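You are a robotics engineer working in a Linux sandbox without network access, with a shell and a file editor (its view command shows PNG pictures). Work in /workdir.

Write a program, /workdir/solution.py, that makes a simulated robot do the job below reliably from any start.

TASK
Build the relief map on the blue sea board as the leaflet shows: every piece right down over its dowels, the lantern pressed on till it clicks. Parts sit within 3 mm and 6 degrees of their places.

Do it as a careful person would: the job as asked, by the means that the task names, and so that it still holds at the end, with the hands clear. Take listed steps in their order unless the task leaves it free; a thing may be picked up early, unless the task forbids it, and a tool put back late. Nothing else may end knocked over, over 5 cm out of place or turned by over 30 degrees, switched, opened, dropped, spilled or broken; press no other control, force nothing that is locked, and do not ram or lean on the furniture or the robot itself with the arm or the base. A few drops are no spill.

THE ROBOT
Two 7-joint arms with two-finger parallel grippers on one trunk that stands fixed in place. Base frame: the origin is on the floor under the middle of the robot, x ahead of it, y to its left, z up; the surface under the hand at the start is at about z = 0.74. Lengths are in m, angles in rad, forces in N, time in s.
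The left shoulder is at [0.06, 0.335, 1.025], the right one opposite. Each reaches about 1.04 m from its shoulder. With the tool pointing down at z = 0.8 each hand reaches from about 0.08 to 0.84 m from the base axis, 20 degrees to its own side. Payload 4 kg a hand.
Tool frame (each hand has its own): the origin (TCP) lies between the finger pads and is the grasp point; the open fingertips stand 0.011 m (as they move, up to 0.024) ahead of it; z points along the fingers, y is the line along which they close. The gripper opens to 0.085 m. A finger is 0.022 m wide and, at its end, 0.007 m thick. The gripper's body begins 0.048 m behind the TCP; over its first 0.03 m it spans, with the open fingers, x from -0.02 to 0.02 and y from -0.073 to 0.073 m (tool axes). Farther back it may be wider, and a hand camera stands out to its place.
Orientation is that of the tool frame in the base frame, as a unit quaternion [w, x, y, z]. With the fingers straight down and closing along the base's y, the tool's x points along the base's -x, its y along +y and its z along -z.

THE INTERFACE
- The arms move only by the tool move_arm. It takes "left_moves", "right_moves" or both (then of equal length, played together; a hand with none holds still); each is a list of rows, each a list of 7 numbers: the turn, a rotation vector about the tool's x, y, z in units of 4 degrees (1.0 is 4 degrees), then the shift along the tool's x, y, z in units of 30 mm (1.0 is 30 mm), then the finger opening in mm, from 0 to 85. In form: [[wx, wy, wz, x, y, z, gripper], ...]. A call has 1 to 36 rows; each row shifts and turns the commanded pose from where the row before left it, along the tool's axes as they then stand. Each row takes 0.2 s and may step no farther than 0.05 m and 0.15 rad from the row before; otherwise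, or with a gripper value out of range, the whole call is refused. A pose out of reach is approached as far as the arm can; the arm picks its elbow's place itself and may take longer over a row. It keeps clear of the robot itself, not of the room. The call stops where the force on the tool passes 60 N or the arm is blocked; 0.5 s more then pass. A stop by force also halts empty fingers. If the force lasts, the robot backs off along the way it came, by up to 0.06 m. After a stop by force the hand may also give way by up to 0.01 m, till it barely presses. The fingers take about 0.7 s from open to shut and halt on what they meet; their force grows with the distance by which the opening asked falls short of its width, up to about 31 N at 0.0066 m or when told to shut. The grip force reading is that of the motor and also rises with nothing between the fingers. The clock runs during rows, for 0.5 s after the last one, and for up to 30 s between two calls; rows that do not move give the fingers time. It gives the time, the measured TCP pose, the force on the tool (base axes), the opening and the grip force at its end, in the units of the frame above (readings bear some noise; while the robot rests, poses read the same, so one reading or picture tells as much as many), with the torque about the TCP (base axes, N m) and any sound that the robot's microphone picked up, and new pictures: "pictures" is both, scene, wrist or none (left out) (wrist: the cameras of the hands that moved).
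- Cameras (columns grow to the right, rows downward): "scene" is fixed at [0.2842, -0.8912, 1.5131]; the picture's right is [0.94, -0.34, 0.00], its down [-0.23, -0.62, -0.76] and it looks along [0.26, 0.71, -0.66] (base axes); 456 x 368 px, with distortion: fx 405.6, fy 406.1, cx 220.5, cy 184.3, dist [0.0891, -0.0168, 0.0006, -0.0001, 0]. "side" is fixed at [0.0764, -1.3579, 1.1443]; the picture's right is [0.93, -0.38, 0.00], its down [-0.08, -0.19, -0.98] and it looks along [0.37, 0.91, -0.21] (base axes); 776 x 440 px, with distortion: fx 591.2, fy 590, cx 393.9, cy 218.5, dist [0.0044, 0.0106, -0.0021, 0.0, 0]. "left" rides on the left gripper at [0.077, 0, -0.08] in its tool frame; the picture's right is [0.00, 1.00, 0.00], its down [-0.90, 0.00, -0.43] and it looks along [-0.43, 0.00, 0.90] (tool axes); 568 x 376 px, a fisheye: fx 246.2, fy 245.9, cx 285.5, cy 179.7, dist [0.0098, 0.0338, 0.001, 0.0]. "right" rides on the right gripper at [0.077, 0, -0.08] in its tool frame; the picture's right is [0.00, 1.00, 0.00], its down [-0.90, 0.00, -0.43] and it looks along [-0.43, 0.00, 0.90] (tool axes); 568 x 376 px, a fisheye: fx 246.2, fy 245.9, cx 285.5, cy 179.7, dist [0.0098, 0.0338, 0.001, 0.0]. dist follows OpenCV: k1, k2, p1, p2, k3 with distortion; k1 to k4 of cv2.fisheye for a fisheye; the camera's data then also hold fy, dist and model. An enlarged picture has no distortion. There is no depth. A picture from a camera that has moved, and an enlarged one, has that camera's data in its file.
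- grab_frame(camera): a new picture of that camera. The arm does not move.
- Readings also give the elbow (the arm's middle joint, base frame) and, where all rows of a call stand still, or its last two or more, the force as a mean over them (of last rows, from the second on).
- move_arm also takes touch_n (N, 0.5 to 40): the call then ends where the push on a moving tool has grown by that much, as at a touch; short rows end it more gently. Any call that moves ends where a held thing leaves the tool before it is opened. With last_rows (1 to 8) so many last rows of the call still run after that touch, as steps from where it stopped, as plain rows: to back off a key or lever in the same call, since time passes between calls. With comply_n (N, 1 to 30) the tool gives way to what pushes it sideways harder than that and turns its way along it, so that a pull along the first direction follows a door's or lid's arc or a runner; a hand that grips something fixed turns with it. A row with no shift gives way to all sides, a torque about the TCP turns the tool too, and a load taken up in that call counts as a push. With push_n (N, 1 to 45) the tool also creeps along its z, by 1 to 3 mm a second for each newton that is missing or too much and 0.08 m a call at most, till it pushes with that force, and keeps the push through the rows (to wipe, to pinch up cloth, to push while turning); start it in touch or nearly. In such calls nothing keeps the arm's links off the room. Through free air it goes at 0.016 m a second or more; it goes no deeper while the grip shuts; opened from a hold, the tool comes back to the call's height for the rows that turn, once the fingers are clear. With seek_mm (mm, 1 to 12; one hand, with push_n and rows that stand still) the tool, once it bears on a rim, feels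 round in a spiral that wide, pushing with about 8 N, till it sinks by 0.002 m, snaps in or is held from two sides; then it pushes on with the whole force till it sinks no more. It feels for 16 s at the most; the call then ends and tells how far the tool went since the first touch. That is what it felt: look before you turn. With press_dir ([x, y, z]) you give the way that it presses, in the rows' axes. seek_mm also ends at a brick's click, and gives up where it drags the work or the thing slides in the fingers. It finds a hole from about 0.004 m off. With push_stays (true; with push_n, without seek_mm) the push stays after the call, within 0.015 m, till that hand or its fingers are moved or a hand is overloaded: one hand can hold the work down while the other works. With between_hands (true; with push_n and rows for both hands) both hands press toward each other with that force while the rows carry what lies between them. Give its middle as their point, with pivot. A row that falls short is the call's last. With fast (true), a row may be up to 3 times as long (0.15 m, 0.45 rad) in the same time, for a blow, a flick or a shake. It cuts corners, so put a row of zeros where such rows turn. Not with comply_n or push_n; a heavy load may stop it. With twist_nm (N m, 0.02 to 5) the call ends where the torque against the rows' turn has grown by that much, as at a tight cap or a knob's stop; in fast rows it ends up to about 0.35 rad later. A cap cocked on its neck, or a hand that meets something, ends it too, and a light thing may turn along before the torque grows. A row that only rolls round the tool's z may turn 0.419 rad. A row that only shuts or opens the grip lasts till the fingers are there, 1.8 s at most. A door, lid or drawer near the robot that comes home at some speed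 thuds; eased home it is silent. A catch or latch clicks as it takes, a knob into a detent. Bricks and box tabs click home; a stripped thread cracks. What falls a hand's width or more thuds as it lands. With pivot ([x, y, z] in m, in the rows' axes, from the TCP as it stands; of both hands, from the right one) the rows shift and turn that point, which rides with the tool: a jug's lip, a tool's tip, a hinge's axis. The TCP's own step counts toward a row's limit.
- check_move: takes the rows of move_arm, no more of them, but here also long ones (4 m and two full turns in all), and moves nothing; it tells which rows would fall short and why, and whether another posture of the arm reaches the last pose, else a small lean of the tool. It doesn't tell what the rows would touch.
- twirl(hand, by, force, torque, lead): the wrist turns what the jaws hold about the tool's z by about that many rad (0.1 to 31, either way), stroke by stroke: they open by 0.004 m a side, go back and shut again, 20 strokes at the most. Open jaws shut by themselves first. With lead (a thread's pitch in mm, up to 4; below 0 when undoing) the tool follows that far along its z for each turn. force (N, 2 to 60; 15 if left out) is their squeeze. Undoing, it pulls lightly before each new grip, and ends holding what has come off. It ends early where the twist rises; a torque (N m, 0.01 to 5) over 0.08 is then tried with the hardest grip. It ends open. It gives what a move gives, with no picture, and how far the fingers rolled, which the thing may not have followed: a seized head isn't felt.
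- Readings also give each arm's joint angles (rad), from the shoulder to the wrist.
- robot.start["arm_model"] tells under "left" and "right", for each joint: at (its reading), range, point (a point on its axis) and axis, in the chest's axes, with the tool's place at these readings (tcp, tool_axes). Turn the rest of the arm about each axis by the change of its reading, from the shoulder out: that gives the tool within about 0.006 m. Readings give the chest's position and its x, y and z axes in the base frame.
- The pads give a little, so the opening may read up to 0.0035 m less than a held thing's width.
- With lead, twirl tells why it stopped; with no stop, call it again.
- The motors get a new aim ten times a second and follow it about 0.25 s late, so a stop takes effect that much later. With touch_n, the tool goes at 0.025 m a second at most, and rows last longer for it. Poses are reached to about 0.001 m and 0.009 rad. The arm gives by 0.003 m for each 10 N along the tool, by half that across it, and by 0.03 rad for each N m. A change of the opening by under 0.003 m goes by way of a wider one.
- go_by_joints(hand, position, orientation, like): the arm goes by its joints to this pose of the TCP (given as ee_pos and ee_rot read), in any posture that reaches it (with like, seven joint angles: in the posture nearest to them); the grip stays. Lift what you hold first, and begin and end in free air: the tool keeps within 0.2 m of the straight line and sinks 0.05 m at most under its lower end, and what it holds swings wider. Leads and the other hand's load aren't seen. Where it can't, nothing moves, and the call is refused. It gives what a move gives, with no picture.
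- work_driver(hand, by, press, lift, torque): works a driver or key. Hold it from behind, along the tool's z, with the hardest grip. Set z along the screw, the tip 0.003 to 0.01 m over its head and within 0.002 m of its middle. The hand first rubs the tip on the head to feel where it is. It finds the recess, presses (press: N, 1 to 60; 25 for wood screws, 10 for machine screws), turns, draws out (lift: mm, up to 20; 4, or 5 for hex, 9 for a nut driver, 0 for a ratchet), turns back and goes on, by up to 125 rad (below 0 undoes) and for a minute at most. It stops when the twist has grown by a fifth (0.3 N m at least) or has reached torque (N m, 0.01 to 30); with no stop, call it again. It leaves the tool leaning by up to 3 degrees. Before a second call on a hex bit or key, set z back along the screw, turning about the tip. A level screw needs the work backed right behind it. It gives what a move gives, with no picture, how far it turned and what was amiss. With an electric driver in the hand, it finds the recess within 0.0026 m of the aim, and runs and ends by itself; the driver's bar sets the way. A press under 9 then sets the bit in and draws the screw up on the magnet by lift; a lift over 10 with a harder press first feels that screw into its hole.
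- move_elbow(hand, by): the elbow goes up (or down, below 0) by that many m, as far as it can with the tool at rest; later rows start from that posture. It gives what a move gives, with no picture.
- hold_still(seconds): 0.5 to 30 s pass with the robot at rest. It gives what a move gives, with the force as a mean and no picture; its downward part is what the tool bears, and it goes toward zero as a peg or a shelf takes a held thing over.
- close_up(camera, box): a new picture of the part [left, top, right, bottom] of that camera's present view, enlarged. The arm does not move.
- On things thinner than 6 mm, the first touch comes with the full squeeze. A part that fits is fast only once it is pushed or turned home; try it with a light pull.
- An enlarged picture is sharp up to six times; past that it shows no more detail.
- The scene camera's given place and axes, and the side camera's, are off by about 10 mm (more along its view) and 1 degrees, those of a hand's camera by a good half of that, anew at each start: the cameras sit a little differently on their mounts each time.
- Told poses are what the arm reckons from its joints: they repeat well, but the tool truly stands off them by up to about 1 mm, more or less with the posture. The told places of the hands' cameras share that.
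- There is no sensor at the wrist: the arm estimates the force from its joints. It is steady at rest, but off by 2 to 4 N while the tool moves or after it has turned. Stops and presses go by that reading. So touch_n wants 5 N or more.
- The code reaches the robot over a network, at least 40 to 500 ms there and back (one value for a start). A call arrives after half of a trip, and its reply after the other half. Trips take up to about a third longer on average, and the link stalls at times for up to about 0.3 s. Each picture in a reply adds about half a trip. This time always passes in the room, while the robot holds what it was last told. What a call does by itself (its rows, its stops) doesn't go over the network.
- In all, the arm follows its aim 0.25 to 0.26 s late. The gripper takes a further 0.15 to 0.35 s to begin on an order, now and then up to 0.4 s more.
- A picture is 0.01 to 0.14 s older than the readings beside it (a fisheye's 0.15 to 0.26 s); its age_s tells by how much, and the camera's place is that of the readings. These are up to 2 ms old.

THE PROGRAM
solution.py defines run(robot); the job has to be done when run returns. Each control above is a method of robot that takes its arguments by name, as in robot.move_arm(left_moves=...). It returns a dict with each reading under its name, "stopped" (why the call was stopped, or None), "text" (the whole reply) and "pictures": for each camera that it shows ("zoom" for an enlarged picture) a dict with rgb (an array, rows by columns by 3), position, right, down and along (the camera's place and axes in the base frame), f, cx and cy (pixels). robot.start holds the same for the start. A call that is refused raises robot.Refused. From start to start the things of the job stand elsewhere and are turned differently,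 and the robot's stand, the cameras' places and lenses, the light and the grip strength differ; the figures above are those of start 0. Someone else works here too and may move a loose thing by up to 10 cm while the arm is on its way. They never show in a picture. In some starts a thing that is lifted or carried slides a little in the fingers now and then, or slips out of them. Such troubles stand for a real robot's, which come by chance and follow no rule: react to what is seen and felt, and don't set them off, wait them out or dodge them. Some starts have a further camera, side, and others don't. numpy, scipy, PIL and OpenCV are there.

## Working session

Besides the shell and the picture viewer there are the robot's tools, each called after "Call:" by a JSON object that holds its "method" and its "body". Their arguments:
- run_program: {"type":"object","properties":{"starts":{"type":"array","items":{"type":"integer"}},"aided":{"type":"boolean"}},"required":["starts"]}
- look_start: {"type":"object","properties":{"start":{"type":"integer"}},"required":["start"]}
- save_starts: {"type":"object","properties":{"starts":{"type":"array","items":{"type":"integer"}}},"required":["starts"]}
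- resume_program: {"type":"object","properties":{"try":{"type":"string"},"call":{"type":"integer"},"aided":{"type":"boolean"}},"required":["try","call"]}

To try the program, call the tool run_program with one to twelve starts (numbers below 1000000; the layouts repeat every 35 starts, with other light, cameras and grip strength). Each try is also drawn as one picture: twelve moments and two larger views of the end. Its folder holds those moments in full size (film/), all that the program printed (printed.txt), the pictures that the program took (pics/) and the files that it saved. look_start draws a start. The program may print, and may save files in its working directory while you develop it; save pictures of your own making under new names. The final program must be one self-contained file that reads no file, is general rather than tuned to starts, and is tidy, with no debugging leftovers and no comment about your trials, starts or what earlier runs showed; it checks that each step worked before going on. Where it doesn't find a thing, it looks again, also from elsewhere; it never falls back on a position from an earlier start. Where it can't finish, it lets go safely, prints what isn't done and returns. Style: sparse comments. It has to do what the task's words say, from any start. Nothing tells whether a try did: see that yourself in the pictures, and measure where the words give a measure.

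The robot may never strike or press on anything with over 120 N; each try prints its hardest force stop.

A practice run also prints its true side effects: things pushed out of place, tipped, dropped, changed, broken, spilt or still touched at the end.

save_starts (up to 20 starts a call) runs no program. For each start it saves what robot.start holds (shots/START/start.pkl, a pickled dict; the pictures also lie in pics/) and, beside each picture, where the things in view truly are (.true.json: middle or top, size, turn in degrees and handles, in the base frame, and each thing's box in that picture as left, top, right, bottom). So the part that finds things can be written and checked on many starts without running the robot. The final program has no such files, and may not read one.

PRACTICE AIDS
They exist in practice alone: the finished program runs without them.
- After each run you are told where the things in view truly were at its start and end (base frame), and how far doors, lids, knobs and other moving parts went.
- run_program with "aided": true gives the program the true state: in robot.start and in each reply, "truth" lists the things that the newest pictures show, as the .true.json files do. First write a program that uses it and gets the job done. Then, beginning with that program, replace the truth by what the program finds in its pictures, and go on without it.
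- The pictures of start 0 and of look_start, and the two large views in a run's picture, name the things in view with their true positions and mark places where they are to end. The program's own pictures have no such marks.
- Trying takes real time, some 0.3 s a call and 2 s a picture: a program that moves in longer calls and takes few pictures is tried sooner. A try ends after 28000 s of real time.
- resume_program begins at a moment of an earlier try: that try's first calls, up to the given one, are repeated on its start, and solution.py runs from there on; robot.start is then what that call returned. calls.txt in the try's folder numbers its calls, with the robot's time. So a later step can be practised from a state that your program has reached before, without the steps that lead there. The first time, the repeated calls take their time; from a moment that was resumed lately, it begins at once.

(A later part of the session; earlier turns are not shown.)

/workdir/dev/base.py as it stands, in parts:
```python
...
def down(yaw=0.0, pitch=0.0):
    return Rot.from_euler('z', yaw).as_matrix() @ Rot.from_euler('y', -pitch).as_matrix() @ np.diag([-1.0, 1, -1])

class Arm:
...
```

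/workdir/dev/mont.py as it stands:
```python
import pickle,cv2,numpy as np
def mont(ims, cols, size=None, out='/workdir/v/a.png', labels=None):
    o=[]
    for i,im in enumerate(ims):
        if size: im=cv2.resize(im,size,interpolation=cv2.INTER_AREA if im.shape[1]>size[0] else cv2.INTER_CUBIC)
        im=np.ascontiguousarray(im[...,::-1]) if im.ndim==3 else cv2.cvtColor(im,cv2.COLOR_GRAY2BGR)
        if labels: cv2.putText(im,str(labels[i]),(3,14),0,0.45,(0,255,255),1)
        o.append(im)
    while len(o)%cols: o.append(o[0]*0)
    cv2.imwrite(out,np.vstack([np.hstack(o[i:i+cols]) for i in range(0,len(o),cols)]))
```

Call:
{"method": "run_program", "body": {"starts": [6]}}

```text
start 6: the program ran to its end; ended at 101 s after 134 calls; force stops 0; side effects: none; picture: runs/005_start6/film.png
truly, at the start (base frame, m): long beach layer middle [0.602, 0.397, 0.746], turned 179.0 degrees; middle beach layer middle [0.478, 0.557, 0.746], turned 8.0 degrees; short beach layer middle [0.424, -0.066, 0.746], turned -157.0 degrees; long grass layer middle [0.677, 0.47, 0.746], turned 0.0 degrees; short grass layer middle [0.517, -0.364, 0.746], turned -57.0 degrees; rock layer middle [0.732, -0.074, 0.746], turned -43.0 degrees; long hill layer middle [0.642, 0.585, 0.746], turned -54.0 degrees; short hill layer middle [0.843, -0.072, 0.746], turned 89.0 degrees; snow layer middle [0.426, 0.263, 0.746], turned -107.0 degrees; model tree middle [0.458, -0.204, 0.762], turned 176.0 degrees; model tree middle [0.589, -0.249, 0.762], turned 30.0 degrees; model tree middle [0.446, 0.017, 0.762], turned 80.0 degrees; model tree middle [0.707, -0.252, 0.762], turned 44.0 degrees; castle tower middle [0.468, 0.075, 0.761], turned 153.0 degrees; model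 lighthouse middle [0.505, -0.267, 0.768], turned -20.0 degrees; model bridge middle [0.578, -0.022, 0.751], turned -9.0 degrees
truly, at the end (base frame, m): long beach layer middle [0.602, 0.397, 0.746], turned 179.0 degrees; middle beach layer middle [0.478, 0.557, 0.746], turned 8.0 degrees; short beach layer middle [0.424, -0.066, 0.746], turned -157.0 degrees; long grass layer middle [0.677, 0.47, 0.746], turned 0.0 degrees; short grass layer middle [0.517, -0.364, 0.746], turned -57.0 degrees; rock layer middle [0.732, -0.074, 0.746], turned -43.0 degrees; long hill layer middle [0.642, 0.585, 0.746], turned -54.0 degrees; short hill layer middle [0.843, -0.072, 0.746], turned 89.0 degrees; snow layer middle [0.426, 0.263, 0.746], turned -107.0 degrees; model tree middle [0.458, -0.204, 0.762], turned 176.0 degrees; model tree middle [0.589, -0.249, 0.762], turned 30.0 degrees; model tree middle [0.446, 0.017, 0.762], turned 80.0 degrees; model tree middle [0.707, -0.252, 0.762], turned 44.0 degrees; castle tower middle [0.468, 0.075, 0.761], turned 153.0 degrees; model lighthouse middle [0.505, -0.267, 0.768], turned -20.0 degrees; model bridge middle [0.578, -0.022, 0.751], turned -9.0 degrees
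0.5] deg [ 0.05  0.18 -0.03] None t 65.7
(90, -35) [0.6078, 0.0819, 0.8595] [ 0.05  0.18 -0.03] [-1.1, 0.8, 1.5] [0.086, 1.025, -0.691, 1.216, 0.03, 0.749, 1.14] [0.4171, -0.306, 1.247] 65.7
right err mm [-0.2  1.3 -0.6] deg [ 0.05 -0.13 -0.13] None t 68.0
(90, -35) [0.5678, -0.0052, 0.8595] [ 0.05 -0.13 -0.13] [0.2, 2.7, -0.8] [-0.138, 0.93, -0.763, 1.513, 0.017, 0.639, 1.239] [0.39, -0.383, 1.28] 68.0
right err mm [ 0.3 -1.1  0.7] deg [ 0.23 -0.06 -0.5 ] None t 70.2
(135, -15) [0.5379, 0.0455, 0.9133] [ 0.23 -0.06 -0.5 ] [-0.7, -0.4, 0.4] [0.583, 0.646, -0.106, 1.426, 0.045, 0.81, 0.091] [0.2742, -0.196, 1.361] 70.2
right err mm [-0.9  0.8 -0.8] deg [-0.14  0.04  0.09] None t 72.3
(180, -25) [0.5022, 0.0778, 0.8723] [-0.14  0.04  0.09] [0.8, 1.4, 1.0] [1.169, 0.714, 0.417, 1.564, 0.112, 0.63, -0.963] [0.1739, -0.0771, 1.341] 72.3
right err mm [0.2 0.  0.1] deg [-0.25 -0.17  0.4 ] None t 73.7
(180, -35) [0.5228, 0.017, 0.8601] [-0.25 -0.17  0.4 ] [0.6, 1.9, 1.3] [1.292, 0.714, 0.627, 1.841, 0.23, 0.278, -1.077] [0.1431, -0.0642, 1.34] 73.7
right err mm [ 0.7 -0.6  0.6] deg [ 0.17  0.19 -0.08] None t 76.3
(135, 0) [0.5779, 0.0856, 0.9668] [ 0.17  0.19 -0.08] [-0.3, -0.5, 0.3] [0.651, 0.988, -0.084, 0.525, 0.065, 1.63, 0.089] [0.3421, -0.1221, 1.257] 76.3
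right err mm [0.2 0.7 0. ] deg [-0.19 -0.17 -0.03] None t 79.8
(45, 0) [0.5696, 0.0763, 0.9185] [-0.19 -0.17 -0.03] [-1.4, 1.5, 1.2] [0.56, 0.969, -0.346, 0.761, 0.288, 1.447, 1.559] [0.3559, -0.1509, 1.2651] 79.8
right err mm [ 0.  -0.7  0.2] deg [-0.11  0.11  0.  ] None t 81.9
(0, 0) [0.57, 0.0763, 0.9187] [-0.11  0.11  0.  ] [-0.4, 0.9, 2.0] [0.518, 0.991, -0.489, 0.749, 0.407, 1.471, 2.297] [0.367, -0.161, 1.258] 81.9
right err mm [ 0.6 -0.6 -0. ] deg [ 0.24 -0.17 -0.08] None t 84.0
(0, 15) [0.5295, 0.0764, 0.9136] [ 0.24 -0.17 -0.08] [-0.3, 1.9, 1.4] [0.592, 0.756, -0.408, 1.274, 0.559, 1.042, 2.009] [0.3011, -0.175, 1.333] 84.0
right err mm [-3.1 -0.4  2. ] deg [ 0.24 -1.45  0.08] None t 86.1
(0, -15) [0.58, 0.0766, 0.8646] [ 0.24 -1.45  0.08] [-1.5, 2.4, 2.0] [0.562, 1.318, -0.504, 0.183, 0.34, 1.848, 2.464] [0.4071, -0.1181, 1.1331] 86.1
right err mm [0.  0.9 0.5] deg [-0.11  0.23  0.  ] None t 88.1
(0, 0) [0.54, 0.0779, 1.0144] [-0.11  0.23  0.  ] [-1.0, 3.4, 0.9] [0.565, 0.895, -0.49, 0.63, 0.377, 1.674, 2.293] [0.3391, -0.1599, 1.29] 88.1
60 0.0605 0.1 89.5
40 0.0405 0.1 91.2
20 0.0205 0.0 92.8
0 0.0 21.7 95.0
85 0.0851 0.0 96.9
right err mm [-0.1  0.1  0.6] deg [ 0.11 -0.34  0.11] None t 101.3
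```

```bash
cd /workdir; cat runs/005_start6/printed.txt | cut -c1-900 | head -75
```

```text
right err mm [0.1 0.5 0.7] deg [ 0.23 -0.34  0.  ] None t 1.6
left err mm [-0.4 -0.1 -0.7] deg [ 0.18  0.14 -0.12] None t 4.7
at [0.6196, 0.0499, 0.8993] [ 0.18  0.14 -0.12] [-2.5, 1.4, -1.2] [0.049, 0.822, -0.33, 1.276, -0.323, 0.958, 1.482] [0.3668, 0.32, 1.313] 4.7
t: 4.7
left_ee_pos: [0.6196, 0.0499, 0.8993]
left_ee_rot: [-0.183, -0.683, 0.684, -0.181]
left_wrist_force: [-2.5, 1.4, -1.2]
left_torque: [-0.21, -0.68, 0.13]
left_grip_width: 0.0851
left_grip_force: 0.0
left_joint angles: [0.049, 0.822, -0.33, 1.276, -0.323, 0.958, 1.482]
left_elbow: [0.3668, 0.32, 1.313]
right_ee_pos: [0.4002, -0.4002, 1.0504]
right_ee_rot: [0.001, 0.001, 1.0, 0.001]
right_wrist_force: [-0.3, 1.5, 1.7]
right_torque: [-0.18, 0.05, -0.07]
right_grip_width: 0.0851
right_grip_force: 0.1
right_joint angles: [-1.241, 0.412, -1.44, 1.707, 0.415, 1.391, 2.875]
right_elbow: [0.1019, -0.487, 1.4129]
left joints allow a turn about the tool's z of: [2.443, -4.887]
chest position: [-0.0001, -0.0001, 1.0248]
chest axes: [[1.0, 0.0, 0.0], [0.0, 1.0, 0.0], [0.0, 0.0, 1.0]]
zero [0.6197, 0.0504, 0.8997] [ 0.26  0.06 -0.1 ] [-1.9, 0.8, -0.9] [0.049, 0.822, -0.33, 1.276, -0.323, 0.958, 1.484] [0.3671, 0.3212, 1.3131] 5.5
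zero [0.6198, 0.0504, 0.8998] [ 0.26  0.06 -0.1 ] [-1.9, 0.7, -1.1] [0.049, 0.822, -0.33, 1.276, -0.323, 0.958, 1.484] [0.3671, 0.3212, 1.3131] 6.3
zero [0.6198, 0.0504, 0.8997] [ 0.26  0.06 -0.1 ] [-2.0, 0.7, -1.0] [0.049, 0.822, -0.33, 1.276, -0.323, 0.958, 1.484] [0.3671, 0.3212, 1.3131] 7.1
+.3 [0.6198, 0.0504, 0.8997] [ 0.26  0.06 -0.1 ] [-2.2, 0.7, -1.0] [0.049, 0.822, -0.33, 1.276, -0.323, 0.958, 1.484] [0.3671, 0.3212, 1.3131] 7.8
+.3 [0.6198, 0.0504, 0.8997] [ 0.26  0.06 -0.1 ] [-2.2, 0.8, -1.0] [0.049, 0.822, -0.33, 1.276, -0.323, 0.958, 1.484] [0.3671, 0.3212, 1.3131] 8.6
+.3 [0.6191, 0.0497, 0.8999] [ 0.26  0.06 -0.1 ] [-2.4, 1.2, -0.6] [0.051, 0.82, -0.332, 1.279, -0.323, 0.955, 1.482] [0.3658, 0.32, 1.3128] 9.4
+.3 [0.6192, 0.0498, 0.9] [ 0.26  0.06 -0.1 ] [-2.4, 1.4, -0.8] [0.051, 0.82, -0.332, 1.278, -0.323, 0.956, 1.482] [0.3658, 0.32, 1.3128] 10.2
+.3 [0.6192, 0.0498, 0.8999] [ 0.26  0.06 -0.1 ] [-2.3, 1.3, -0.7] [0.051, 0.82, -0.332, 1.278, -0.323, 0.956, 1.482] [0.3658, 0.32, 1.3128] 11.0
+.3 [0.6192, 0.0498, 0.8999] [ 0.26  0.06 -0.1 ] [-2.4, 1.1, -0.4] [0.051, 0.82, -0.332, 1.278, -0.323, 0.955, 1.482] [0.3658, 0.32, 1.3128] 11.8
-.3 [0.6192, 0.0498, 0.8999] [ 0.26  0.06 -0.1 ] [-2.1, 0.9, -0.4] [0.051, 0.82, -0.332, 1.278, -0.323, 0.955, 1.482] [0.3658, 0.32, 1.3128] 12.6
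-.3 [0.6192, 0.0498, 0.8999] [ 0.26  0.06 -0.1 ] [-2.3, 1.0, -0.4] [0.051, 0.82, -0.332, 1.278, -0.323, 0.955, 1.482] [0.3658, 0.32, 1.3128] 13.4
-.3 [0.6192, 0.0498, 0.8999] [ 0.26  0.06 -0.1 ] [-2.4, 1.1, -0.4] [0.051, 0.82, -0.332, 1.278, -0.323, 0.955, 1.482] [0.3658, 0.32, 1.3128] 14.2
-.3 [0.6192, 0.0498, 0.8999] [ 0.26  0.06 -0.1 ] [-2.4, 1.1, -0.6] [0.051, 0.82, -0.332, 1.278, -0.323, 0.955, 1.482] [0.3658, 0.32, 1.3128] 15.0
-.3 [0.6192, 0.0498, 0.8999] [ 0.26  0.06 -0.1 ] [-2.3, 1.2, -0.4] [0.051, 0.82, -0.332, 1.278, -0.323, 0.956, 1.482] [0.3658, 0.32, 1.3128] 15.8
-.3 [0.62, 0.0493, 0.9001] [ 0.26  0.06 -0.1 ] [-1.9, 1.5, -1.2] [0.051, 0.822, -0.33, 1.274, -0.321, 0.958, 1.482] [0.3671, 0.3199, 1.3129] 16.6
left err mm [0.4 0.4 0.2] deg [-0.18 -0.22 -0.19] None t 17.4
again [0.6204, 0.0504, 0.9002] [-0.18 -0.22 -0.19] [-1.8, 0.4, -0.7] [0.044, 0.82, -0.335, 1.281, -0.326, 0.948, 1.492] [0.366, 0.323, 1.3131] 17.4
left err mm [-0.8  0.5  0.6] deg [0.18 0.1  0.39] None t 18.2
again [0.6192, 0.0505, 0.9006] [0.18 0.1  0.39] [-2.0, -0.1, -1.1] [0.049, 0.817, -0.33, 1.285, -0.325, 0.949, 1.477] [0.3651, 0.321, 1.314] 18.2
left err mm [ 0.5  0.  -0.7] deg [-0.18 -0.38 -0.15] None t 19.0
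again [0.6205, 0.05, 0.8993] [-0.18 -0.38 -0.15] [-1.9, 1.1, -1.4] [0.044, 0.822, -0.337, 1.283, -0.325, 0.946, 1.492] [0.367, 0.3222, 1.3131] 19.0
left err mm [ 0.1 -1.   0.2] deg [-0.18  0.45 -0.2 ] None t 19.8
again [0.6201, 0.049, 0.9002] [-0.18  0.45 -0.2 ] [-2.4, 1.1, -1.1] [0.047, 0.827, -0.333, 1.269, -0.325, 0.965, 1.482] [0.3679, 0.3211, 1.311] 19.8
left err mm [-0.1  1.1  0. ] deg [0.18 0.1  0.39] None t 20.5
dn [0.6199, 0.0511, 0.895] [0.18 0.1  0.39] [-2.0, 1.1, -1.1] [0.047, 0.826, -0.332, 1.288, -0.323, 0.939, 1.484] [0.368, 0.321, 1.312] 20.5
left err mm [-0.1 -0.1 -0.8] deg [-0.1  -0.14 -0.21] None t 21.5
dn [0.6199, 0.0499, 0.8892] [-0.1  -0.14 -0.21] [-1.9, 1.1, -1.7] [0.042, 0.834, -0.339, 1.295, -0.325, 0.925, 1.499] [0.3699, 0.3229, 1.309] 21.5
left err mm [-0.2 -0.2  0.1] deg [-0.25 -0.3  -0.17] None t 22.3
dn [0.6198, 0.0498, 0.8851] [-0.25 -0.3  -0.17] [-2.2, 1.5, -1.8] [0.042, 0.841, -0.34, 1.299, -0.325, 0.916, 1.504] [0.372, 0.323, 1.307] 22.3
left err mm [0.2 0.2 0.1] deg [0.24 0.16 0.29] None t 23.1
dn [0.6202, 0.0502, 0.8801] [0.24 0.16 0.29] [-2.0, 1.0, -1.5] [0.047, 0.846, -0.333, 1.299, -0.323, 0.911, 1.494] [0.374, 0.3207, 1.3049] 23.1
left err mm [-0.2 -0.6  0.3] deg [ 0.24  0.19 -0.22] None t 23.9
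dn [0.6198, 0.0494, 0.8753] [ 0.24  0.19 -0.22] [-1.4, 1.2, -1.3] [0.047, 0.855, -0.337, 1.297, -0.321, 0.909, 1.503] [0.3757, 0.3211, 1.3021] 23.9
left err mm [0.1 0.1 0.4] deg [-0.25 -0.17  0.3 ] None t 24.6
dn [0.6201, 0.0501, 0.8704] [-0.25 -0.17  0.3 ] [-2.1, 0.4, -1.9] [0.038, 0.859, -0.342, 1.316, -0.328, 0.88, 1.511] [0.377, 0.3231, 1.3009] 24.6
{'stopped': None, 'text': 'left hand would fall short: row 1, 2 (row 1: joint 4 at its end (1 is at the shoulder); short by 0.082 m and 0.0 rad; no clear posture reaches the last pose from here; it does with the tool turned by [0.14, -0.436, 0.262] rad about the base axes)', 'left hand would fall short': 'row 1, 2 (row 1: joint 4 at its end (1 is at the shoulder); short by 0.082 m and 0.0 rad; no clear posture reaches the last pose from here; it does with the tool turned by [0.14, -0.436, 0.262] rad about the base axes)', 'pictures': {}}
{'stopped': None, 'text': 'left hand would fall short: row 2 (row 2: joint 7 at its end (1 is at the shoulder); short by 0.0 m and 0.471 rad; another posture of the arm reaches the last pose)', 'left hand would fall short': 'row 2 (row 2: joint 7 at its end (1 is at the shoulder); short by 0.0 m and 0.471 rad; another posture of the arm reaches the last pose)', 'pictures': {}}
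{'stopped': None, 'text': 'every row is in reach', 'every row is in reach': '', 'pictures': {}}
left err mm [ 0.3  0.9 -0.1] deg [-0.08  0.04 -0.18] None t 26.3
(90, -30) [0.6183, 0.228, 0.8599] [-0.08  0.04 -0.18] [-2.1, 0.9, -2.5] [-0.286, 0.853, -0.353, 1.374, -0.312, 0.997, 1.796] [0.3609, 0.4252, 1.303] 26.3
left err mm [ 0.2 -0.4  0.6] deg [ 0.   -0.04 -0.16] None t 27.6
(90, -30) [0.6582, 0.288, 0.8606] [ 0.   -0.04 -0.16] [-1.1, 1.2, -2.4] [-0.34, 0.948, -0.33, 1.148, -0.274, 1.162, 1.827] [0.3789, 0.4491, 1.2719] 27.6
left err mm [ 0.7 -0.5 -0.5] deg [ 0.16 -0.    0.4 ] None t 29.4
(90, 0) [0.6187, 0.1675, 0.8894] [ 0.16 -0.    0.4 ] [-0.8, 0.6, -2.4] [0.262, 0.777, -0.04, 1.208, 0.035, 1.159, 1.258] [0.3461, 0.2591, 1.325] 29.4
left err mm [-0.2  0.7 -0.3] deg [ 0.06  0.03 -0.42] None t 31.4
(135, -15) [0.5874, 0.1881, 0.9123] [ 0.06  0.03 -0.42] [-2.1, 0.4, -2.1] [0.197, 0.541, 0.033, 1.618, -0.239, 0.782, 0.773] [0.2741, 0.2931, 1.385] 31.4
left err mm [0.4 0.4 0.3] deg [-0.39 -0.07  0.15] None t 33.5
(180, -25) [0.5535, 0.1574, 0.8734] [-0.39 -0.07  0.15] [-1.6, 1.5, -2.7] [0.796, 0.524, 0.499, 1.967, -0.267, 0.305, -0.169] [0.213, 0.1819, 1.388] 33.5
left err mm [-0.3 -1.4  0.3] deg [0.44 0.34 0.14] None t 34.8
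(180, -35) [0.5723, 0.0956, 0.8603] [0.44 0.34 0.14] [-1.2, 0.8, -2.4] [1.051, 0.656, 0.639, 1.97, -0.291, 0.11, -0.335] [0.1949, 0.1081, 1.3561] 34.8
left err mm [ 0.2  1.1 -0.2] deg [-0.15 -0.06 -0.03] None t 37.3
(135, 0) [0.6274, 0.1489, 0.966] [-0.15 -0.06 -0.03] [-1.6, 0.0, -3.0] [0.394, 0.747, 0.197, 1.016, -0.138, 1.388, 0.564] [0.3272, 0.2249, 1.333] 37.3
```

```bash
cd /workdir; cp runs/005_start6/log.pkl dev/board6.pkl; cat >> dev/base.py <<'E'

class Arm2(Arm):
    def __init__(s, robot):
        Arm.__init__(s, robot); s.cmd = {h: Arm.pose(s, h) for h in ('left', 'right')}
    def meas(s, h): return Arm.pose(s, h)
    def pose(s, h): return s.cmd[h]
    def go(s, h, p, R, grip=None, step=0.045, n=None, hold=0, **kw):
        p = np.array(p, float)
        rows = s.rows(h, p, R, grip, step, n)
        rows += [[0, 0, 0, 0, 0, 0, s.grip[h]]] * hold
        s.last = s.robot.move_arm(**{h + '_moves': rows}, **kw)
        s.cmd[h] = (p, R)
        if s.last['stopped']: s.cmd[h] = s.meas(h)
        return s.last
    def err(s, h):
        q, Q = s.meas(h); p, R = s.cmd[h]
        return np.r_[(q - p) * 1000, np.degrees(Rot.from_matrix(Q @ R.T).as_rotvec())]
E
cat dev/base.py > solution.py; cat >> solution.py <<'E'

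def run(robot):
    A = Arm2(robot)
    f = open('out.txt', 'w')
    np.set_printoptions(precision=2, suppress=True, linewidth=200)
    def st(tag, h='left'): print(tag, A.err(h), A.last[h + '_wrist_force'], file=f)
    A.go('right', [0.40, -0.40, 1.05], down())
    RR = down(np.pi / 2, np.radians(-30))
    P = np.array([0.68, 0.10, 0.90])
    rng = np.random.default_rng(0)
    for i in range(4):
        A.go('left', P + rng.normal(size=3) * 0.02, RR, hold=0); st('big')
        for k in range(2): A.go('left', A.cmd['left'][0], RR); st('  hold')
    A.go('left', P, RR, hold=2); st('P')
    for ax in range(2):
        for i in range(1, 11):
            A.go('left', P + np.eye(3)[ax] * 0.0003 * i, RR, hold=2); st('ax%d %d' % (ax, i))
        A.go('left', P + [0, 0, 0.02], RR, hold=2)
        A.go('left', P, RR, hold=2); st('P')
    for i in range(1, 9):
        A.go('left', P + [0, 0, -0.003 * i], RR, hold=2); st('dn')
    for i in range(1, 7):
        A.go('left', P + [0, 0, -0.024], down(np.pi / 2 + 0.002 * i, np.radians(-30)), hold=2); st('yaw')
    for i in range(8):
        A.go('left', P + [0, 0, 0.01], RR)
        A.go('left', P + [0.0002 * i, 0, 0], RR, n=2, hold=2); st('updown')
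E
```

```text
(no output)
```

Call:
{"method": "run_program", "body": {"starts": [6]}}

```text
start 6: the program ran to its end; ended at 80 s after 68 calls; force stops 0; side effects: none; picture: runs/006_start6/film.png
truly, at the start (base frame, m): long beach layer middle [0.602, 0.397, 0.746], turned 179.0 degrees; middle beach layer middle [0.478, 0.557, 0.746], turned 8.0 degrees; short beach layer middle [0.424, -0.066, 0.746], turned -157.0 degrees; long grass layer middle [0.677, 0.47, 0.746], turned 0.0 degrees; short grass layer middle [0.517, -0.364, 0.746], turned -57.0 degrees; rock layer middle [0.732, -0.074, 0.746], turned -43.0 degrees; long hill layer middle [0.642, 0.585, 0.746], turned -54.0 degrees; short hill layer middle [0.843, -0.072, 0.746], turned 89.0 degrees; snow layer middle [0.426, 0.263, 0.746], turned -107.0 degrees; model tree middle [0.458, -0.204, 0.762], turned 176.0 degrees; model tree middle [0.589, -0.249, 0.762], turned 30.0 degrees; model tree middle [0.446, 0.017, 0.762], turned 80.0 degrees; model tree middle [0.707, -0.252, 0.762], turned 44.0 degrees; castle tower middle [0.468, 0.075, 0.761], turned 153.0 degrees; model lighthouse middle [0.505, -0.267, 0.768], turned -20.0 degrees; model bridge middle [0.578, -0.022, 0.751], turned -9.0 degrees
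truly, at the end (base frame, m): long beach layer middle [0.602, 0.397, 0.746], turned 179.0 degrees; middle beach layer middle [0.478, 0.557, 0.746], turned 8.0 degrees; short beach layer middle [0.424, -0.066, 0.746], turned -157.0 degrees; long grass layer middle [0.677, 0.47, 0.746], turned 0.0 degrees; short grass layer middle [0.517, -0.364, 0.746], turned -57.0 degrees; rock layer middle [0.732, -0.074, 0.746], turned -43.0 degrees; long hill layer middle [0.642, 0.585, 0.746], turned -54.0 degrees; short hill layer middle [0.843, -0.072, 0.746], turned 89.0 degrees; snow layer middle [0.426, 0.263, 0.746], turned -107.0 degrees; model tree middle [0.458, -0.204, 0.762], turned 176.0 degrees; model tree middle [0.589, -0.249, 0.762], turned 30.0 degrees; model tree middle [0.446, 0.017, 0.762], turned 80.0 degrees; model tree middle [0.707, -0.252, 0.762], turned 44.0 degrees; castle tower middle [0.468, 0.075, 0.761], turned 153.0 degrees; model lighthouse middle [0.505, -0.267, 0.768], turned -20.0 degrees; model bridge middle [0.578, -0.022, 0.751], turned -9.0 degrees
```

```bash
cd /workdir; cat runs/006_start6/out.txt
```

```text
big [ 0.59 -0.66  0.89  0.08  0.08 -0.02] [-2.1, 0.0, -1.5]
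  hold [ 0.29  0.14  0.59  0.1  -0.1  -0.06] [-2.0, 0.2, -1.7]
  hold [ 0.29  0.14  0.69  0.1  -0.1  -0.06] [-2.0, -0.1, -1.8]
big [ 0.   -0.09  0.27  0.1   0.06 -0.1 ] [-1.8, 0.8, -1.1]
  hold [ 0.1   0.11  0.67  0.1  -0.1  -0.06] [-1.8, 0.8, -1.1]
  hold [ 0.1   0.11  0.67  0.1  -0.1  -0.06] [-2.1, 1.0, -0.9]
big [ 0.22 -0.34  0.67  0.1  -0.1  -0.06] [-1.8, 1.5, -0.8]
  hold [ 0.22 -0.44  0.77  0.1  -0.1  -0.06] [-1.8, 1.5, -0.5]
  hold [ 0.22 -0.44  0.77  0.1  -0.1  -0.06] [-2.0, 1.1, -0.5]
big [ 0.11  0.27  1.07  0.08 -0.12 -0.14] [-2.1, 1.4, -2.3]
  hold [ 0.31  0.27  0.37  0.1  -0.1  -0.06] [-1.9, 1.5, -2.8]
  hold [ 0.31  0.27  0.37  0.1  -0.1  -0.06] [-1.9, 1.7, -2.7]
P [ 0.6  -0.3  -0.3   0.1  -0.1  -0.06] [-1.9, 1.7, -1.6]
ax0 1 [ 0.2  -0.3  -0.1   0.1  -0.1  -0.06] [-1.7, 1.2, -1.6]
ax0 2 [-0.1  -0.3  -0.2   0.1  -0.1  -0.06] [-1.8, 1.5, -1.6]
ax0 3 [-0.   -0.1   0.    0.1  -0.1  -0.06] [-1.8, 1.3, -1.0]
ax0 4 [-0.3  -0.1   0.2   0.1  -0.1  -0.06] [-2.0, 1.3, -0.9]
ax0 5 [ 0.5  -0.1   0.    0.1  -0.1  -0.06] [-1.8, 1.6, -0.9]
ax0 6 [ 0.3  -0.1   0.2   0.1  -0.1  -0.06] [-1.8, 1.9, -0.9]
ax0 7 [-0.1  -0.1   0.1   0.1  -0.1  -0.06] [-1.7, 2.1, -0.8]
ax0 8 [-0.3  -0.1   0.1   0.1  -0.1  -0.06] [-1.6, 2.2, -0.8]
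ax0 9 [-0.6  -0.1   0.1   0.1  -0.1  -0.06] [-1.7, 2.0, -0.9]
ax0 10 [ 0.7   0.    0.1   0.1  -0.1  -0.06] [-1.3, 2.0, -1.0]
P [ 0.2  -0.4   0.4   0.1  -0.1  -0.06] [-0.6, 0.7, -1.9]
ax1 1 [ 0.9  -0.2   0.4   0.1  -0.1  -0.06] [-1.0, 0.9, -2.2]
ax1 2 [ 0.9  -0.5   0.6   0.1  -0.1  -0.06] [-1.2, 0.6, -2.1]
ax1 3 [ 0.2   0.1   0.5   0.1  -0.1  -0.06] [-1.1, 0.5, -2.8]
ax1 4 [ 0.2  -0.2   0.3   0.1  -0.1  -0.06] [-1.2, 0.6, -2.7]
ax1 5 [ 0.2  -0.5   0.4   0.1  -0.1  -0.06] [-0.9, 0.3, -2.6]
ax1 6 [ 0.8  -0.1   0.4   0.1  -0.1  -0.06] [-1.5, 0.2, -2.6]
ax1 7 [ 0.    0.5   0.4   0.1  -0.1  -0.06] [-1.4, 0.5, -2.9]
ax1 8 [-0.1   0.2   0.3   0.1  -0.1  -0.06] [-1.8, 0.3, -2.9]
ax1 9 [-0.1  -0.1   0.3   0.1  -0.1  -0.06] [-1.9, 0.3, -2.9]
ax1 10 [ 0.8   0.2   0.4   0.1  -0.1  -0.06] [-2.2, 0.6, -3.0]
P [ 0.3   0.6   0.4   0.1  -0.1  -0.06] [-2.0, 0.5, -1.9]
dn [ 0.6   0.5   0.4   0.1  -0.1  -0.06] [-2.7, 0.2, -2.1]
dn [ 0.4   0.5   0.3   0.1  -0.1  -0.06] [-3.1, 0.9, -2.7]
dn [ 0.7   0.4   0.    0.1  -0.1  -0.06] [-2.2, 0.7, -2.5]
dn [ 0.8   0.6   0.    0.1  -0.1  -0.06] [-2.1, 0.8, -2.4]
dn [ 0.5   0.7   0.1   0.1  -0.1  -0.06] [-1.9, 0.8, -1.8]
dn [ 0.    0.    0.3   0.1  -0.1  -0.06] [-1.9, 1.0, -2.0]
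dn [ 0.   -0.1   0.5   0.1  -0.1  -0.06] [-2.0, 1.4, -1.8]
dn [ 0.4  -0.3  -0.3   0.1  -0.1  -0.06] [-2.1, 1.0, -2.2]
yaw [ 0.4  -0.3  -0.2   0.1  -0.1  -0.17] [-1.9, 0.9, -2.2]
yaw [ 0.4  -0.3  -0.3   0.1  -0.1  -0.29] [-2.2, 1.1, -2.1]
yaw [ 0.3  -0.2  -0.2   0.1  -0.13  0.11] [-2.0, 0.6, -2.3]
yaw [ 0.3  -0.2  -0.3   0.1  -0.13 -0.  ] [-2.0, 0.8, -2.3]
yaw [ 0.3  -0.2  -0.2   0.1  -0.13 -0.12] [-2.1, 0.6, -2.3]
yaw [ 0.4  -0.2  -0.3   0.1  -0.13 -0.23] [-1.9, 0.3, -2.3]
updown [ 0.8   0.1  -0.3   0.08  0.23 -0.06] [-1.6, 0.9, -1.7]
updown [ 0.1   0.5  -0.3   0.16 -0.    0.  ] [-2.4, 0.0, -1.5]
updown [ 0.6   0.2   0.3   0.16 -0.    0.  ] [-0.8, 0.9, -1.5]
updown [-0.    0.3  -0.1   0.16 -0.    0.  ] [-1.6, 0.8, -1.9]
updown [-0.1   0.4   0.4   0.16 -0.    0.  ] [-1.5, 0.6, -1.5]
updown [ 0.4   0.4   0.7   0.16 -0.    0.  ] [-2.2, 1.2, -2.7]
updown [ 0.2   0.7   0.6   0.16 -0.    0.  ] [-1.1, 1.3, -2.0]
updown [ 0.6   0.4   0.7   0.16 -0.    0.  ] [-2.6, 1.4, -1.3]
```

```bash
cd /workdir/dev; python3 -c "
from mont import *
L=pickle.load(open('board6.pkl','rb'))
print(len(L), L[0]['keys'])
mont([L[i]['cam']['rgb'] for i in (0,1,5,9,13,16)],3)
mont([L[i]['zoom']['rgb'] for i in (1,5,9)],3,out='/workdir/v/b.png')
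print({k:v for k,v in L[1]['zoom'].items() if k!='rgb'})
"
```

```text
34 ['stopped', 'text', 'taken', 'pictures']
{'position': array([0.6578, 0.2605, 0.9677]), 'right': array([-1.    ,  0.0022, -0.    ]), 'down': array([ 0.0023,  0.9972, -0.0749]), 'along': array([-1.000e-04, -7.500e-02, -9.972e-01]), 'f': 410.0, 'cx': 285.1, 'cy': 354.4, 'age_s': 0.174}
```

View /workdir/v/a.png

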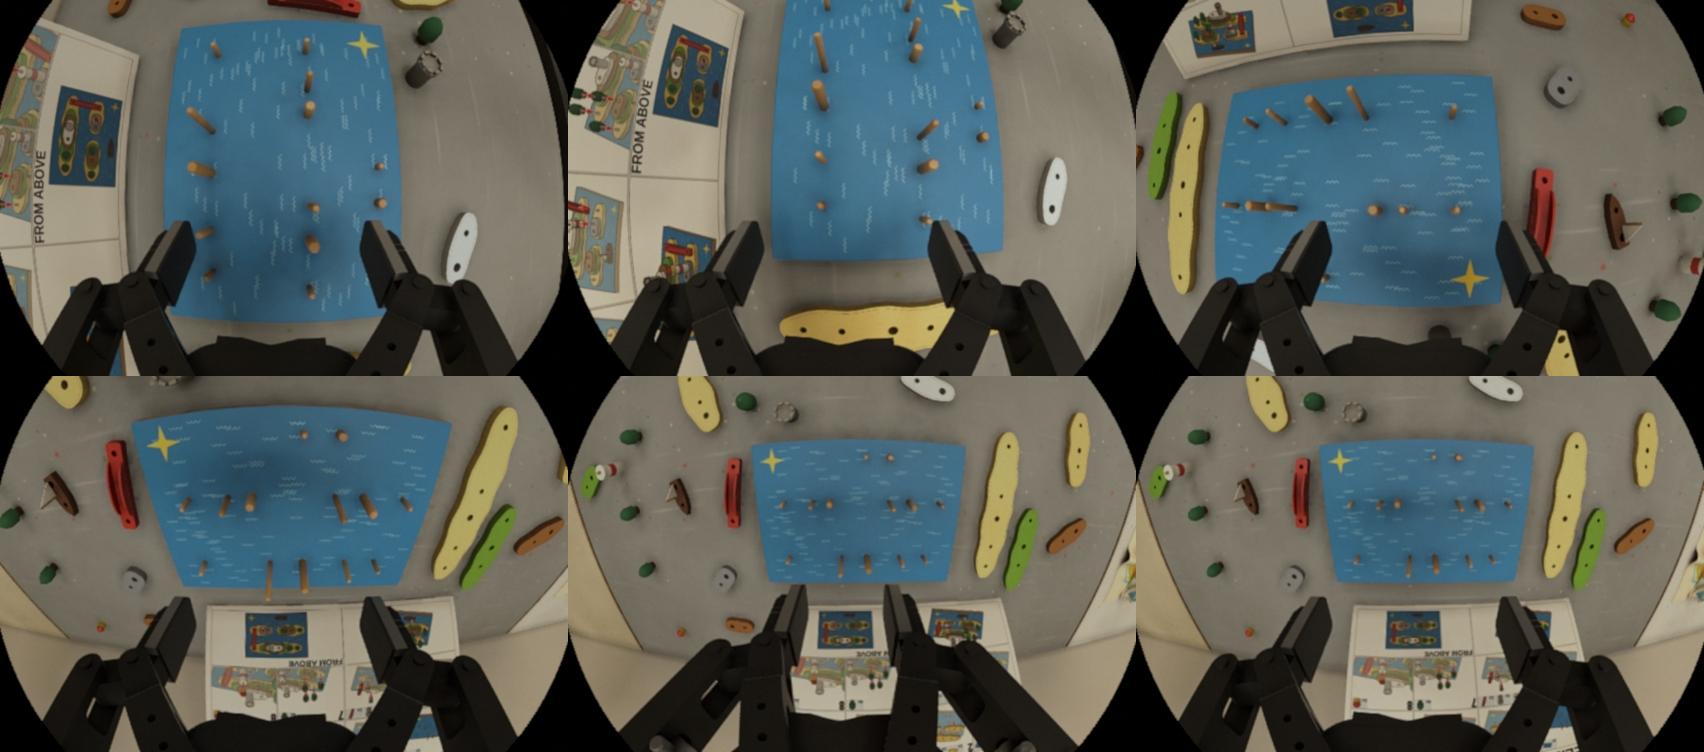

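View /workdir/v/b.png

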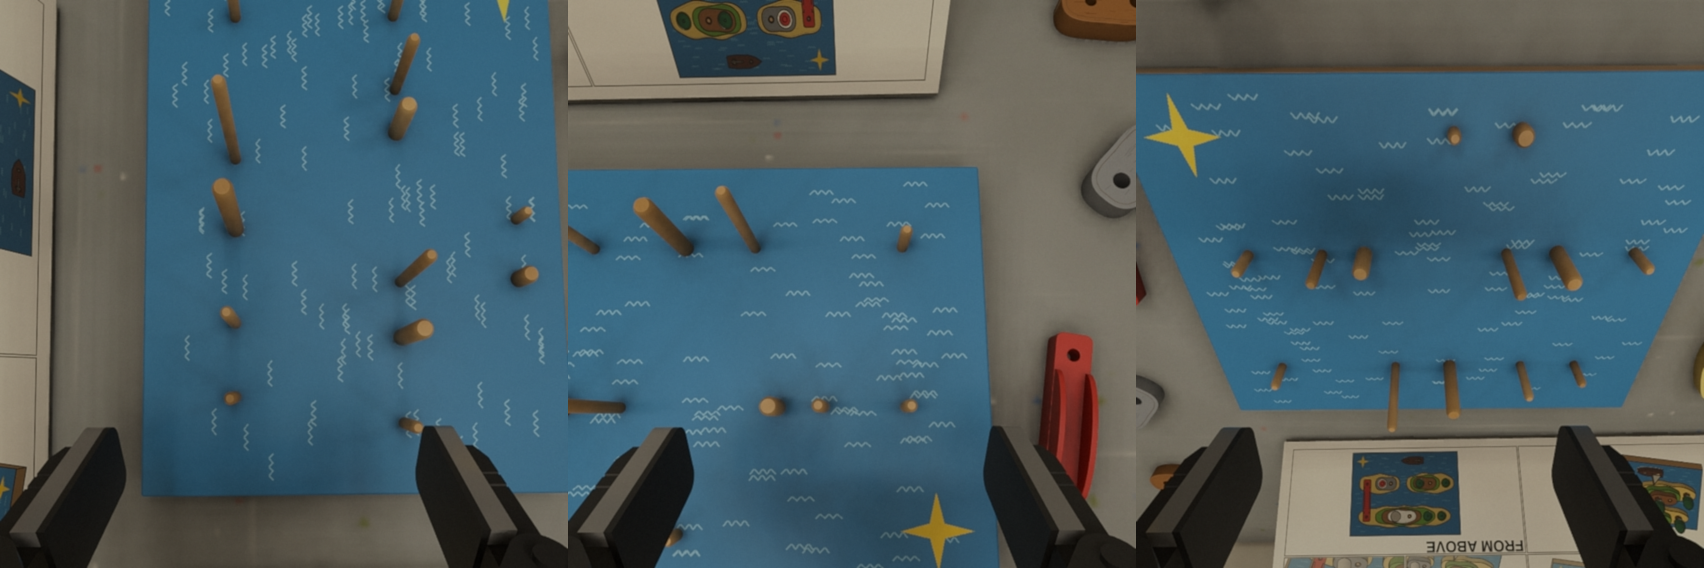

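```bash
cd /workdir/dev; cat > eng.py <<'E'
import numpy as np, cv2, pickle
from scipy.spatial.transform import Rotation as Rot

def frame(p=(0, 0, 0), R=None):
    T = np.eye(4); T[:3, 3] = p
    if R is not None: T[:3, :3] = R
    return T
def twist(x): return frame(x[:3], Rot.from_rotvec(x[3:6]).as_matrix())
def flat(x, y, z, yaw): return twist([x, y, z, 0, 0, yaw])
def apply(T, P): return P @ T[:3, :3].T + T[:3, 3]
inv = np.linalg.inv

class View:
    def __init__(s, pic):
        s.pic = pic; s.img = pic['rgb'].astype(np.float32)
        s.told = frame(pic['position'], Rot.from_matrix(np.stack([pic['right'], pic['down'], pic['along']], 1)).as_matrix())
        s.T = s.told
    def pix(s, C):
        c = s.pic; x, y, z = C[..., 0], C[..., 1], C[..., 2]
        if c.get('model') == 'fisheye':
            r = np.hypot(x, y) + 1e-12; th = np.arctan2(r, z)
            g = th * np.polyval(np.r_[c['dist'][::-1], 1], th * th) / r
        else:
            g = 1 / np.maximum(z, 1e-6)
        return np.stack([c['cx'] + c['f'] * x * g, c['cy'] + c.get('fy', c['f']) * y * g], -1)
    def project(s, P): return s.pix(apply(inv(s.T), P))
    def sample(s, uv):
        uv = uv.astype(np.float32)
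        return cv2.remap(s.img, uv[..., 0], uv[..., 1], cv2.INTER_LINEAR)

def search(view, uv, n, reach, w=None):
    st = np.arange(-reach - 1.5, reach + 1.6, 0.5)
    t = n[:, ::-1] * [1, -1]
    prof = sum(view.sample(uv[:, None] + st[None, :, None] * n[:, None] + k * t[:, None]) for k in (-0.8, 0, 0.8)) / 3
    g = (prof[:, :-4] + prof[:, 1:-3] - prof[:, 3:-1] - prof[:, 4:]) / 3
    st = st[2:-2]
    sc = np.linalg.norm(g, axis=2) if w is None else np.einsum('nsc,nc->ns', g, np.broadcast_to(w, (len(uv), 3)))
    pk = (sc[:, 1:-1] >= sc[:, :-2]) & (sc[:, 1:-1] > sc[:, 2:])
    rank = pk * sc[:, 1:-1] * np.exp(-0.5 * (st[1:-1] / reach) ** 2)
    i = rank.argmax(1) + 1; k = np.arange(len(uv))
    a, b, c = sc[k, i - 1], sc[k, i], sc[k, i + 1]
    off = st[i] + 0.25 * (a - c) / np.minimum(a - 2 * b + c, -1e-6)
    return off, np.where(rank.max(1) > 0, b, 0)

def gauss_newton(fun, x, sig, x0=None, scale=0.5, its=4):
    x = np.array(x, float); x0 = x.copy() if x0 is None else x0; sig = np.broadcast_to(sig, x.shape)
    for _ in range(its):
        r = fun(x)
        J = np.stack([(fun(x + 1e-6 * e) - r) / 1e-6 for e in np.eye(len(x))], 1)
        w = 1 / (1 + (r / scale) ** 2) / 0.5 ** 2
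        H = J.T @ (J * w[:, None]) + np.diag(sig ** -2.0)
        x -= np.linalg.solve(H, J.T @ (w * r) + (x - x0) / sig ** 2)
    return x, fun(x), np.linalg.inv(H)
E
cat > rect.py <<'E'
from eng import *
from mont import *
L=pickle.load(open('board6.pkl','rb'))
res=0.0005
X,Y=np.meshgrid(0.61+0.13-np.arange(520)*res,0.157+0.17-np.arange(680)*res,indexing='ij')
ims=[]
for i in (6,11):
    v=View(L[i]['zoom']); im=v.sample(v.project(np.stack([X,Y,X*0+0.756],-1))).astype(np.uint8)
    for k in range(0,680,40): im[::4,k+20]=255
    for k in range(0,500,40): im[k+20,::4]=255
    ims.append(im)
mont(ims,2)
E
python3 rect.py
```

```text
(no output)
```

View /workdir/v/a.png

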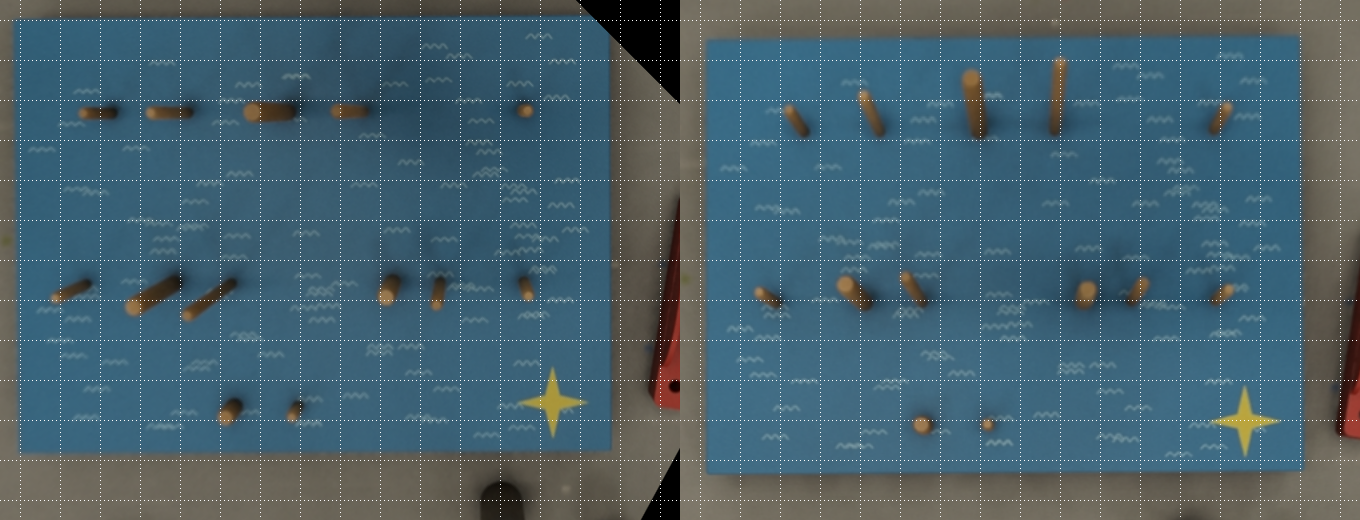

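```bash
cd /workdir/dev; cat > ba.py <<'E'
from eng import *
from mont import *
import sys
np.set_printoptions(precision=2,suppress=True,linewidth=200)
L=pickle.load(open('board6.pkl','rb'))
E=[e for i,e in enumerate(L) if i%17<12]
key=sys.argv[1]
V=[View(e[key]) for e in E]; hand=[int(e['h']=='right') for e in E]
D=np.array([[-101.6,62,22,3],[-63,62,34,3],[-13,62,44,4.5],[25,62,58,3],[106,62,22,3],[-115.7,-24,22,3],[-70,-24,32,4.5],[-41.6,-24,46,3],[40.6,-24,20,4.5],[65,-24,34,3],[106,-24,22,3],[-40.6,-86,10,4.5],[-8,-86,10,3]])/1000
# params: board pose 4, cal 12, geometry: D 52, size 2, star 4, chamfer 2 ; per view 6
x=np.r_[0.61,0.157,0.756,-np.pi/2,np.zeros(12),D.ravel(),0.15,0.11,0.121,-0.084,0.018,0.004,0.001,0.001,np.zeros(6*len(V))]
G0=16; NV=G0+52+8
def cloud(x,spec):
    D=x[G0:G0+52].reshape(13,4); a,b,sx,sy,sr,si,cr,cz=x[G0+52:NV]
    kind,i,p,q=spec.T; i=i.astype(int); P=np.zeros((len(spec),3))
    m=kind==0; P[m]=np.c_[a*p[m],b*q[m],0*p[m]]
    m=kind==1; d=D[i[m]]; P[m]=np.c_[d[:,0]+d[:,3]*np.cos(p[m]),d[:,1]+d[:,3]*np.sin(p[m]),(d[:,2]-cz)*q[m]]
    m=kind==2; d=D[i[m]]; P[m]=np.c_[d[:,0]+(d[:,3]-cr)*np.cos(p[m]),d[:,1]+(d[:,3]-cr)*np.sin(p[m]),d[:,2]]
    m=kind==3; an=i[m]*np.pi/2; bn=an+p[m]*np.pi/4; P[m]=np.c_[sx+sr*np.cos(an)*q[m]+si*np.cos(bn)*(1-q[m]),sy+sr*np.sin(an)*q[m]+si*np.sin(bn)*(1-q[m]),0*an]
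    return apply(flat(*x[:4]),P)
def pose(x,k): return V[k].told@twist(x[4+6*hand[k]:10+6*hand[k]])@twist(x[NV+6*k:NV+6*k+6])
def specs(x,k):
    c=apply(inv(flat(*x[:4])),pose(x,k)[:3,3]); D=x[G0:G0+52].reshape(13,4); S=[];S2=[];W=[]
    wb=np.array([-1,0.1,1])/1.4
    for t in np.linspace(-.97,.97,30):
        for (p,q,dp,dq) in ((t,-1,1,0),(1,t,0,1),(-t,1,-1,0),(-1,-t,0,-1)):
            S.append((0,0,p,q));S2.append((0,0,p+dp*.01,q+dq*.01));W.append(wb)
    for i in range(4):
        for q in (.2,.4,.6):
            S.append((3,i,-1,q));S2.append((3,i,-1,q+.01));W.append(-wb)
            S.append((3,i,1,q));S2.append((3,i,1,q-.01));W.append(-wb)
    for i,d in enumerate(D):
        v=c[:2]-d[:2]; a0=np.arctan2(v[1],v[0]); dist=np.linalg.norm(v); el=np.arctan2(c[2]-d[2],dist)
        if dist>0.02:
            da=np.arccos(d[3]/dist)
            for q in np.linspace(.3,.95,6):
                S.append((1,i,a0+da,q));S2.append((1,i,a0+da,q+.01));W.append(-wb)
                S.append((1,i,a0-da,q));S2.append((1,i,a0-da,q-.01));W.append(-wb)
        for t in np.linspace(-1.2,1.2,7):
            a=a0+np.pi+t
            kd=2 if np.cos(t)/np.tan(el)>1.3 else 1 if np.cos(t)/np.tan(el)<0.7 else 0
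            if kd: S.append((kd,i,a,1));S2.append((kd,i,a+.01,1));W.append(-wb)
    return np.array(S),np.array(S2),np.array(W)
def measure(x,reach,only=None):
    M=[]
    for k,v in enumerate(V):
        v.T=pose(x,k); S,S2,W=specs(x,k)
        if only is not None: m=np.isin(S[:,0],only); S,S2,W=S[m],S2[m],W[m]
        uv=v.project(cloud(x,S)); t=v.project(cloud(x,S2))-uv; t/=np.linalg.norm(t,axis=1)[:,None]
        n=np.c_[-t[:,1],t[:,0]]
        off,st=search(v,uv,n,reach,W); h,w=v.img.shape[:2]
        out=v.sample((uv+n*(off[:,None]+3))[None])[0]; ins=v.sample((uv+n*(off[:,None]-2))[None])[0]
        ok=(st>(6 if key=='zoom' else 4))&(uv>5).all(1)&(uv<[w-5,h-5]).all(1)
        ok&=~((S[:,0]==0)&(out.max(1)<45))&~((S[:,0]>0)&(ins[:,0]<ins[:,2]))
        M.append((S[ok],n[ok],uv[ok]+n[ok]*off[ok,None]))
    return M
def resk(x,M,k):
    S,n,uv=M[k]; return ((V[k].pix(apply(inv(pose(x,k)),cloud(x,S)))-uv)*n).sum(1)
def solve(x,M,sig,scale,its=3):
    for _ in range(its):
        H=np.diag(sig**-2.); g=(x-X0)/sig**2
        for k in range(len(V)):
            idx=np.r_[0:NV,NV+6*k:NV+6*k+6]; r=resk(x,M,k); I=np.eye(len(x))
            J=np.stack([(resk(x+1e-6*I[i],M,k)-r)/1e-6 for i in idx],1); w=1/(1+(r/scale)**2)/.3**2
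            H[np.ix_(idx,idx)]+=J.T@(J*w[:,None]); g[idx]+=J.T@(w*r)
        x=x-np.linalg.solve(H,g)
    return x
X0=x.copy()
def sigs(geo,view): return np.r_[[1,1,1,1],[.01]*3,[.02]*3,[.01]*3,[.02]*3,[geo]*60,([view]*3+[view*2]*3)*len(V)]
if key=='cam': x=np.load('ba_zoom.npy')
else:
    for reach in (30,20,10): x=solve(x,measure(x,reach,[0]),sigs(1e-5,1e-4),reach/4)
for reach in (8,6,4,3,2,2) if key=='zoom' else (3,2,2):
    M=measure(x,reach); x=solve(x,M,sigs(3e-3,5e-4),max(reach/6,.3),2)
    r=np.concatenate([resk(x,M,k) for k in range(len(V))]); print(reach,len(r),np.median(abs(r)))
np.save('ba_%s.npy'%key,x)
print('board',x[:3]*1000,np.degrees(x[3])); print('cal',x[4:16].reshape(2,6)*1000); print(x[G0:G0+52].reshape(13,4)*1000); print(x[G0+52:NV]*1000)
pv=x[NV:].reshape(-1,6)*1000; print('view rms',pv[:12].std(0),pv[12:].std(0))
ims=[]
for k in (1,5,16):
    im=cv2.resize(V[k].pic['rgb'],None,fx=2,fy=2,interpolation=cv2.INTER_CUBIC); V[k].T=pose(x,k)
    for p in V[k].project(cloud(x,M[k][0])): cv2.circle(im,tuple(int(a) for a in (p*2+.5)*16),12,(255,0,0),-1,cv2.LINE_AA,4)
    ims.append(im[100:800,300:900])
mont(ims,3)
E
time python3 ba.py zoom
```

```text
8 6994 0.07937969757521915
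6 6996 0.07100612270754138
4 6979 0.0700229891927259
3 6978 0.06865540647726955
2 6975 0.06781985467353456
2 6976 0.06776028577333548
board [617.03 169.78 758.79] -89.9411698926399
cal [[ 4.51  1.49 -2.73 -9.85  0.54  5.53]
 [-1.14 -0.93 -5.8  -2.66 -3.66  6.53]]
[[ -99.92   61.91   21.74    2.88]
 [ -61.93   61.93   33.69    2.93]
 [ -11.95   61.96   46.69    4.4 ]
 [  26.05   61.96   57.62    2.93]
 [ 106.01   61.94   21.59    2.93]
 [-113.9   -24.02   21.7     2.91]
 [ -69.94  -24.02   34.71    4.4 ]
 [ -40.94  -24.03   45.59    2.91]
 [  40.02  -24.02   22.5     4.42]
 [  64.04  -24.01   33.45    2.9 ]
 [ 106.02  -24.01   21.38    2.94]
 [ -39.93  -85.98   10.67    4.37]
 [  -7.94  -85.96   10.51    2.9 ]]
[149.64 109.64 120.18 -84.7   18.79   5.12  -0.35   0.92]
view rms [0.26 0.27 0.24 1.32 1.42 0.86] [0.22 0.22 0.24 0.47 0.61 0.72]
real	0m8.995s
user	0m12.064s
sys	0m0.301s
```

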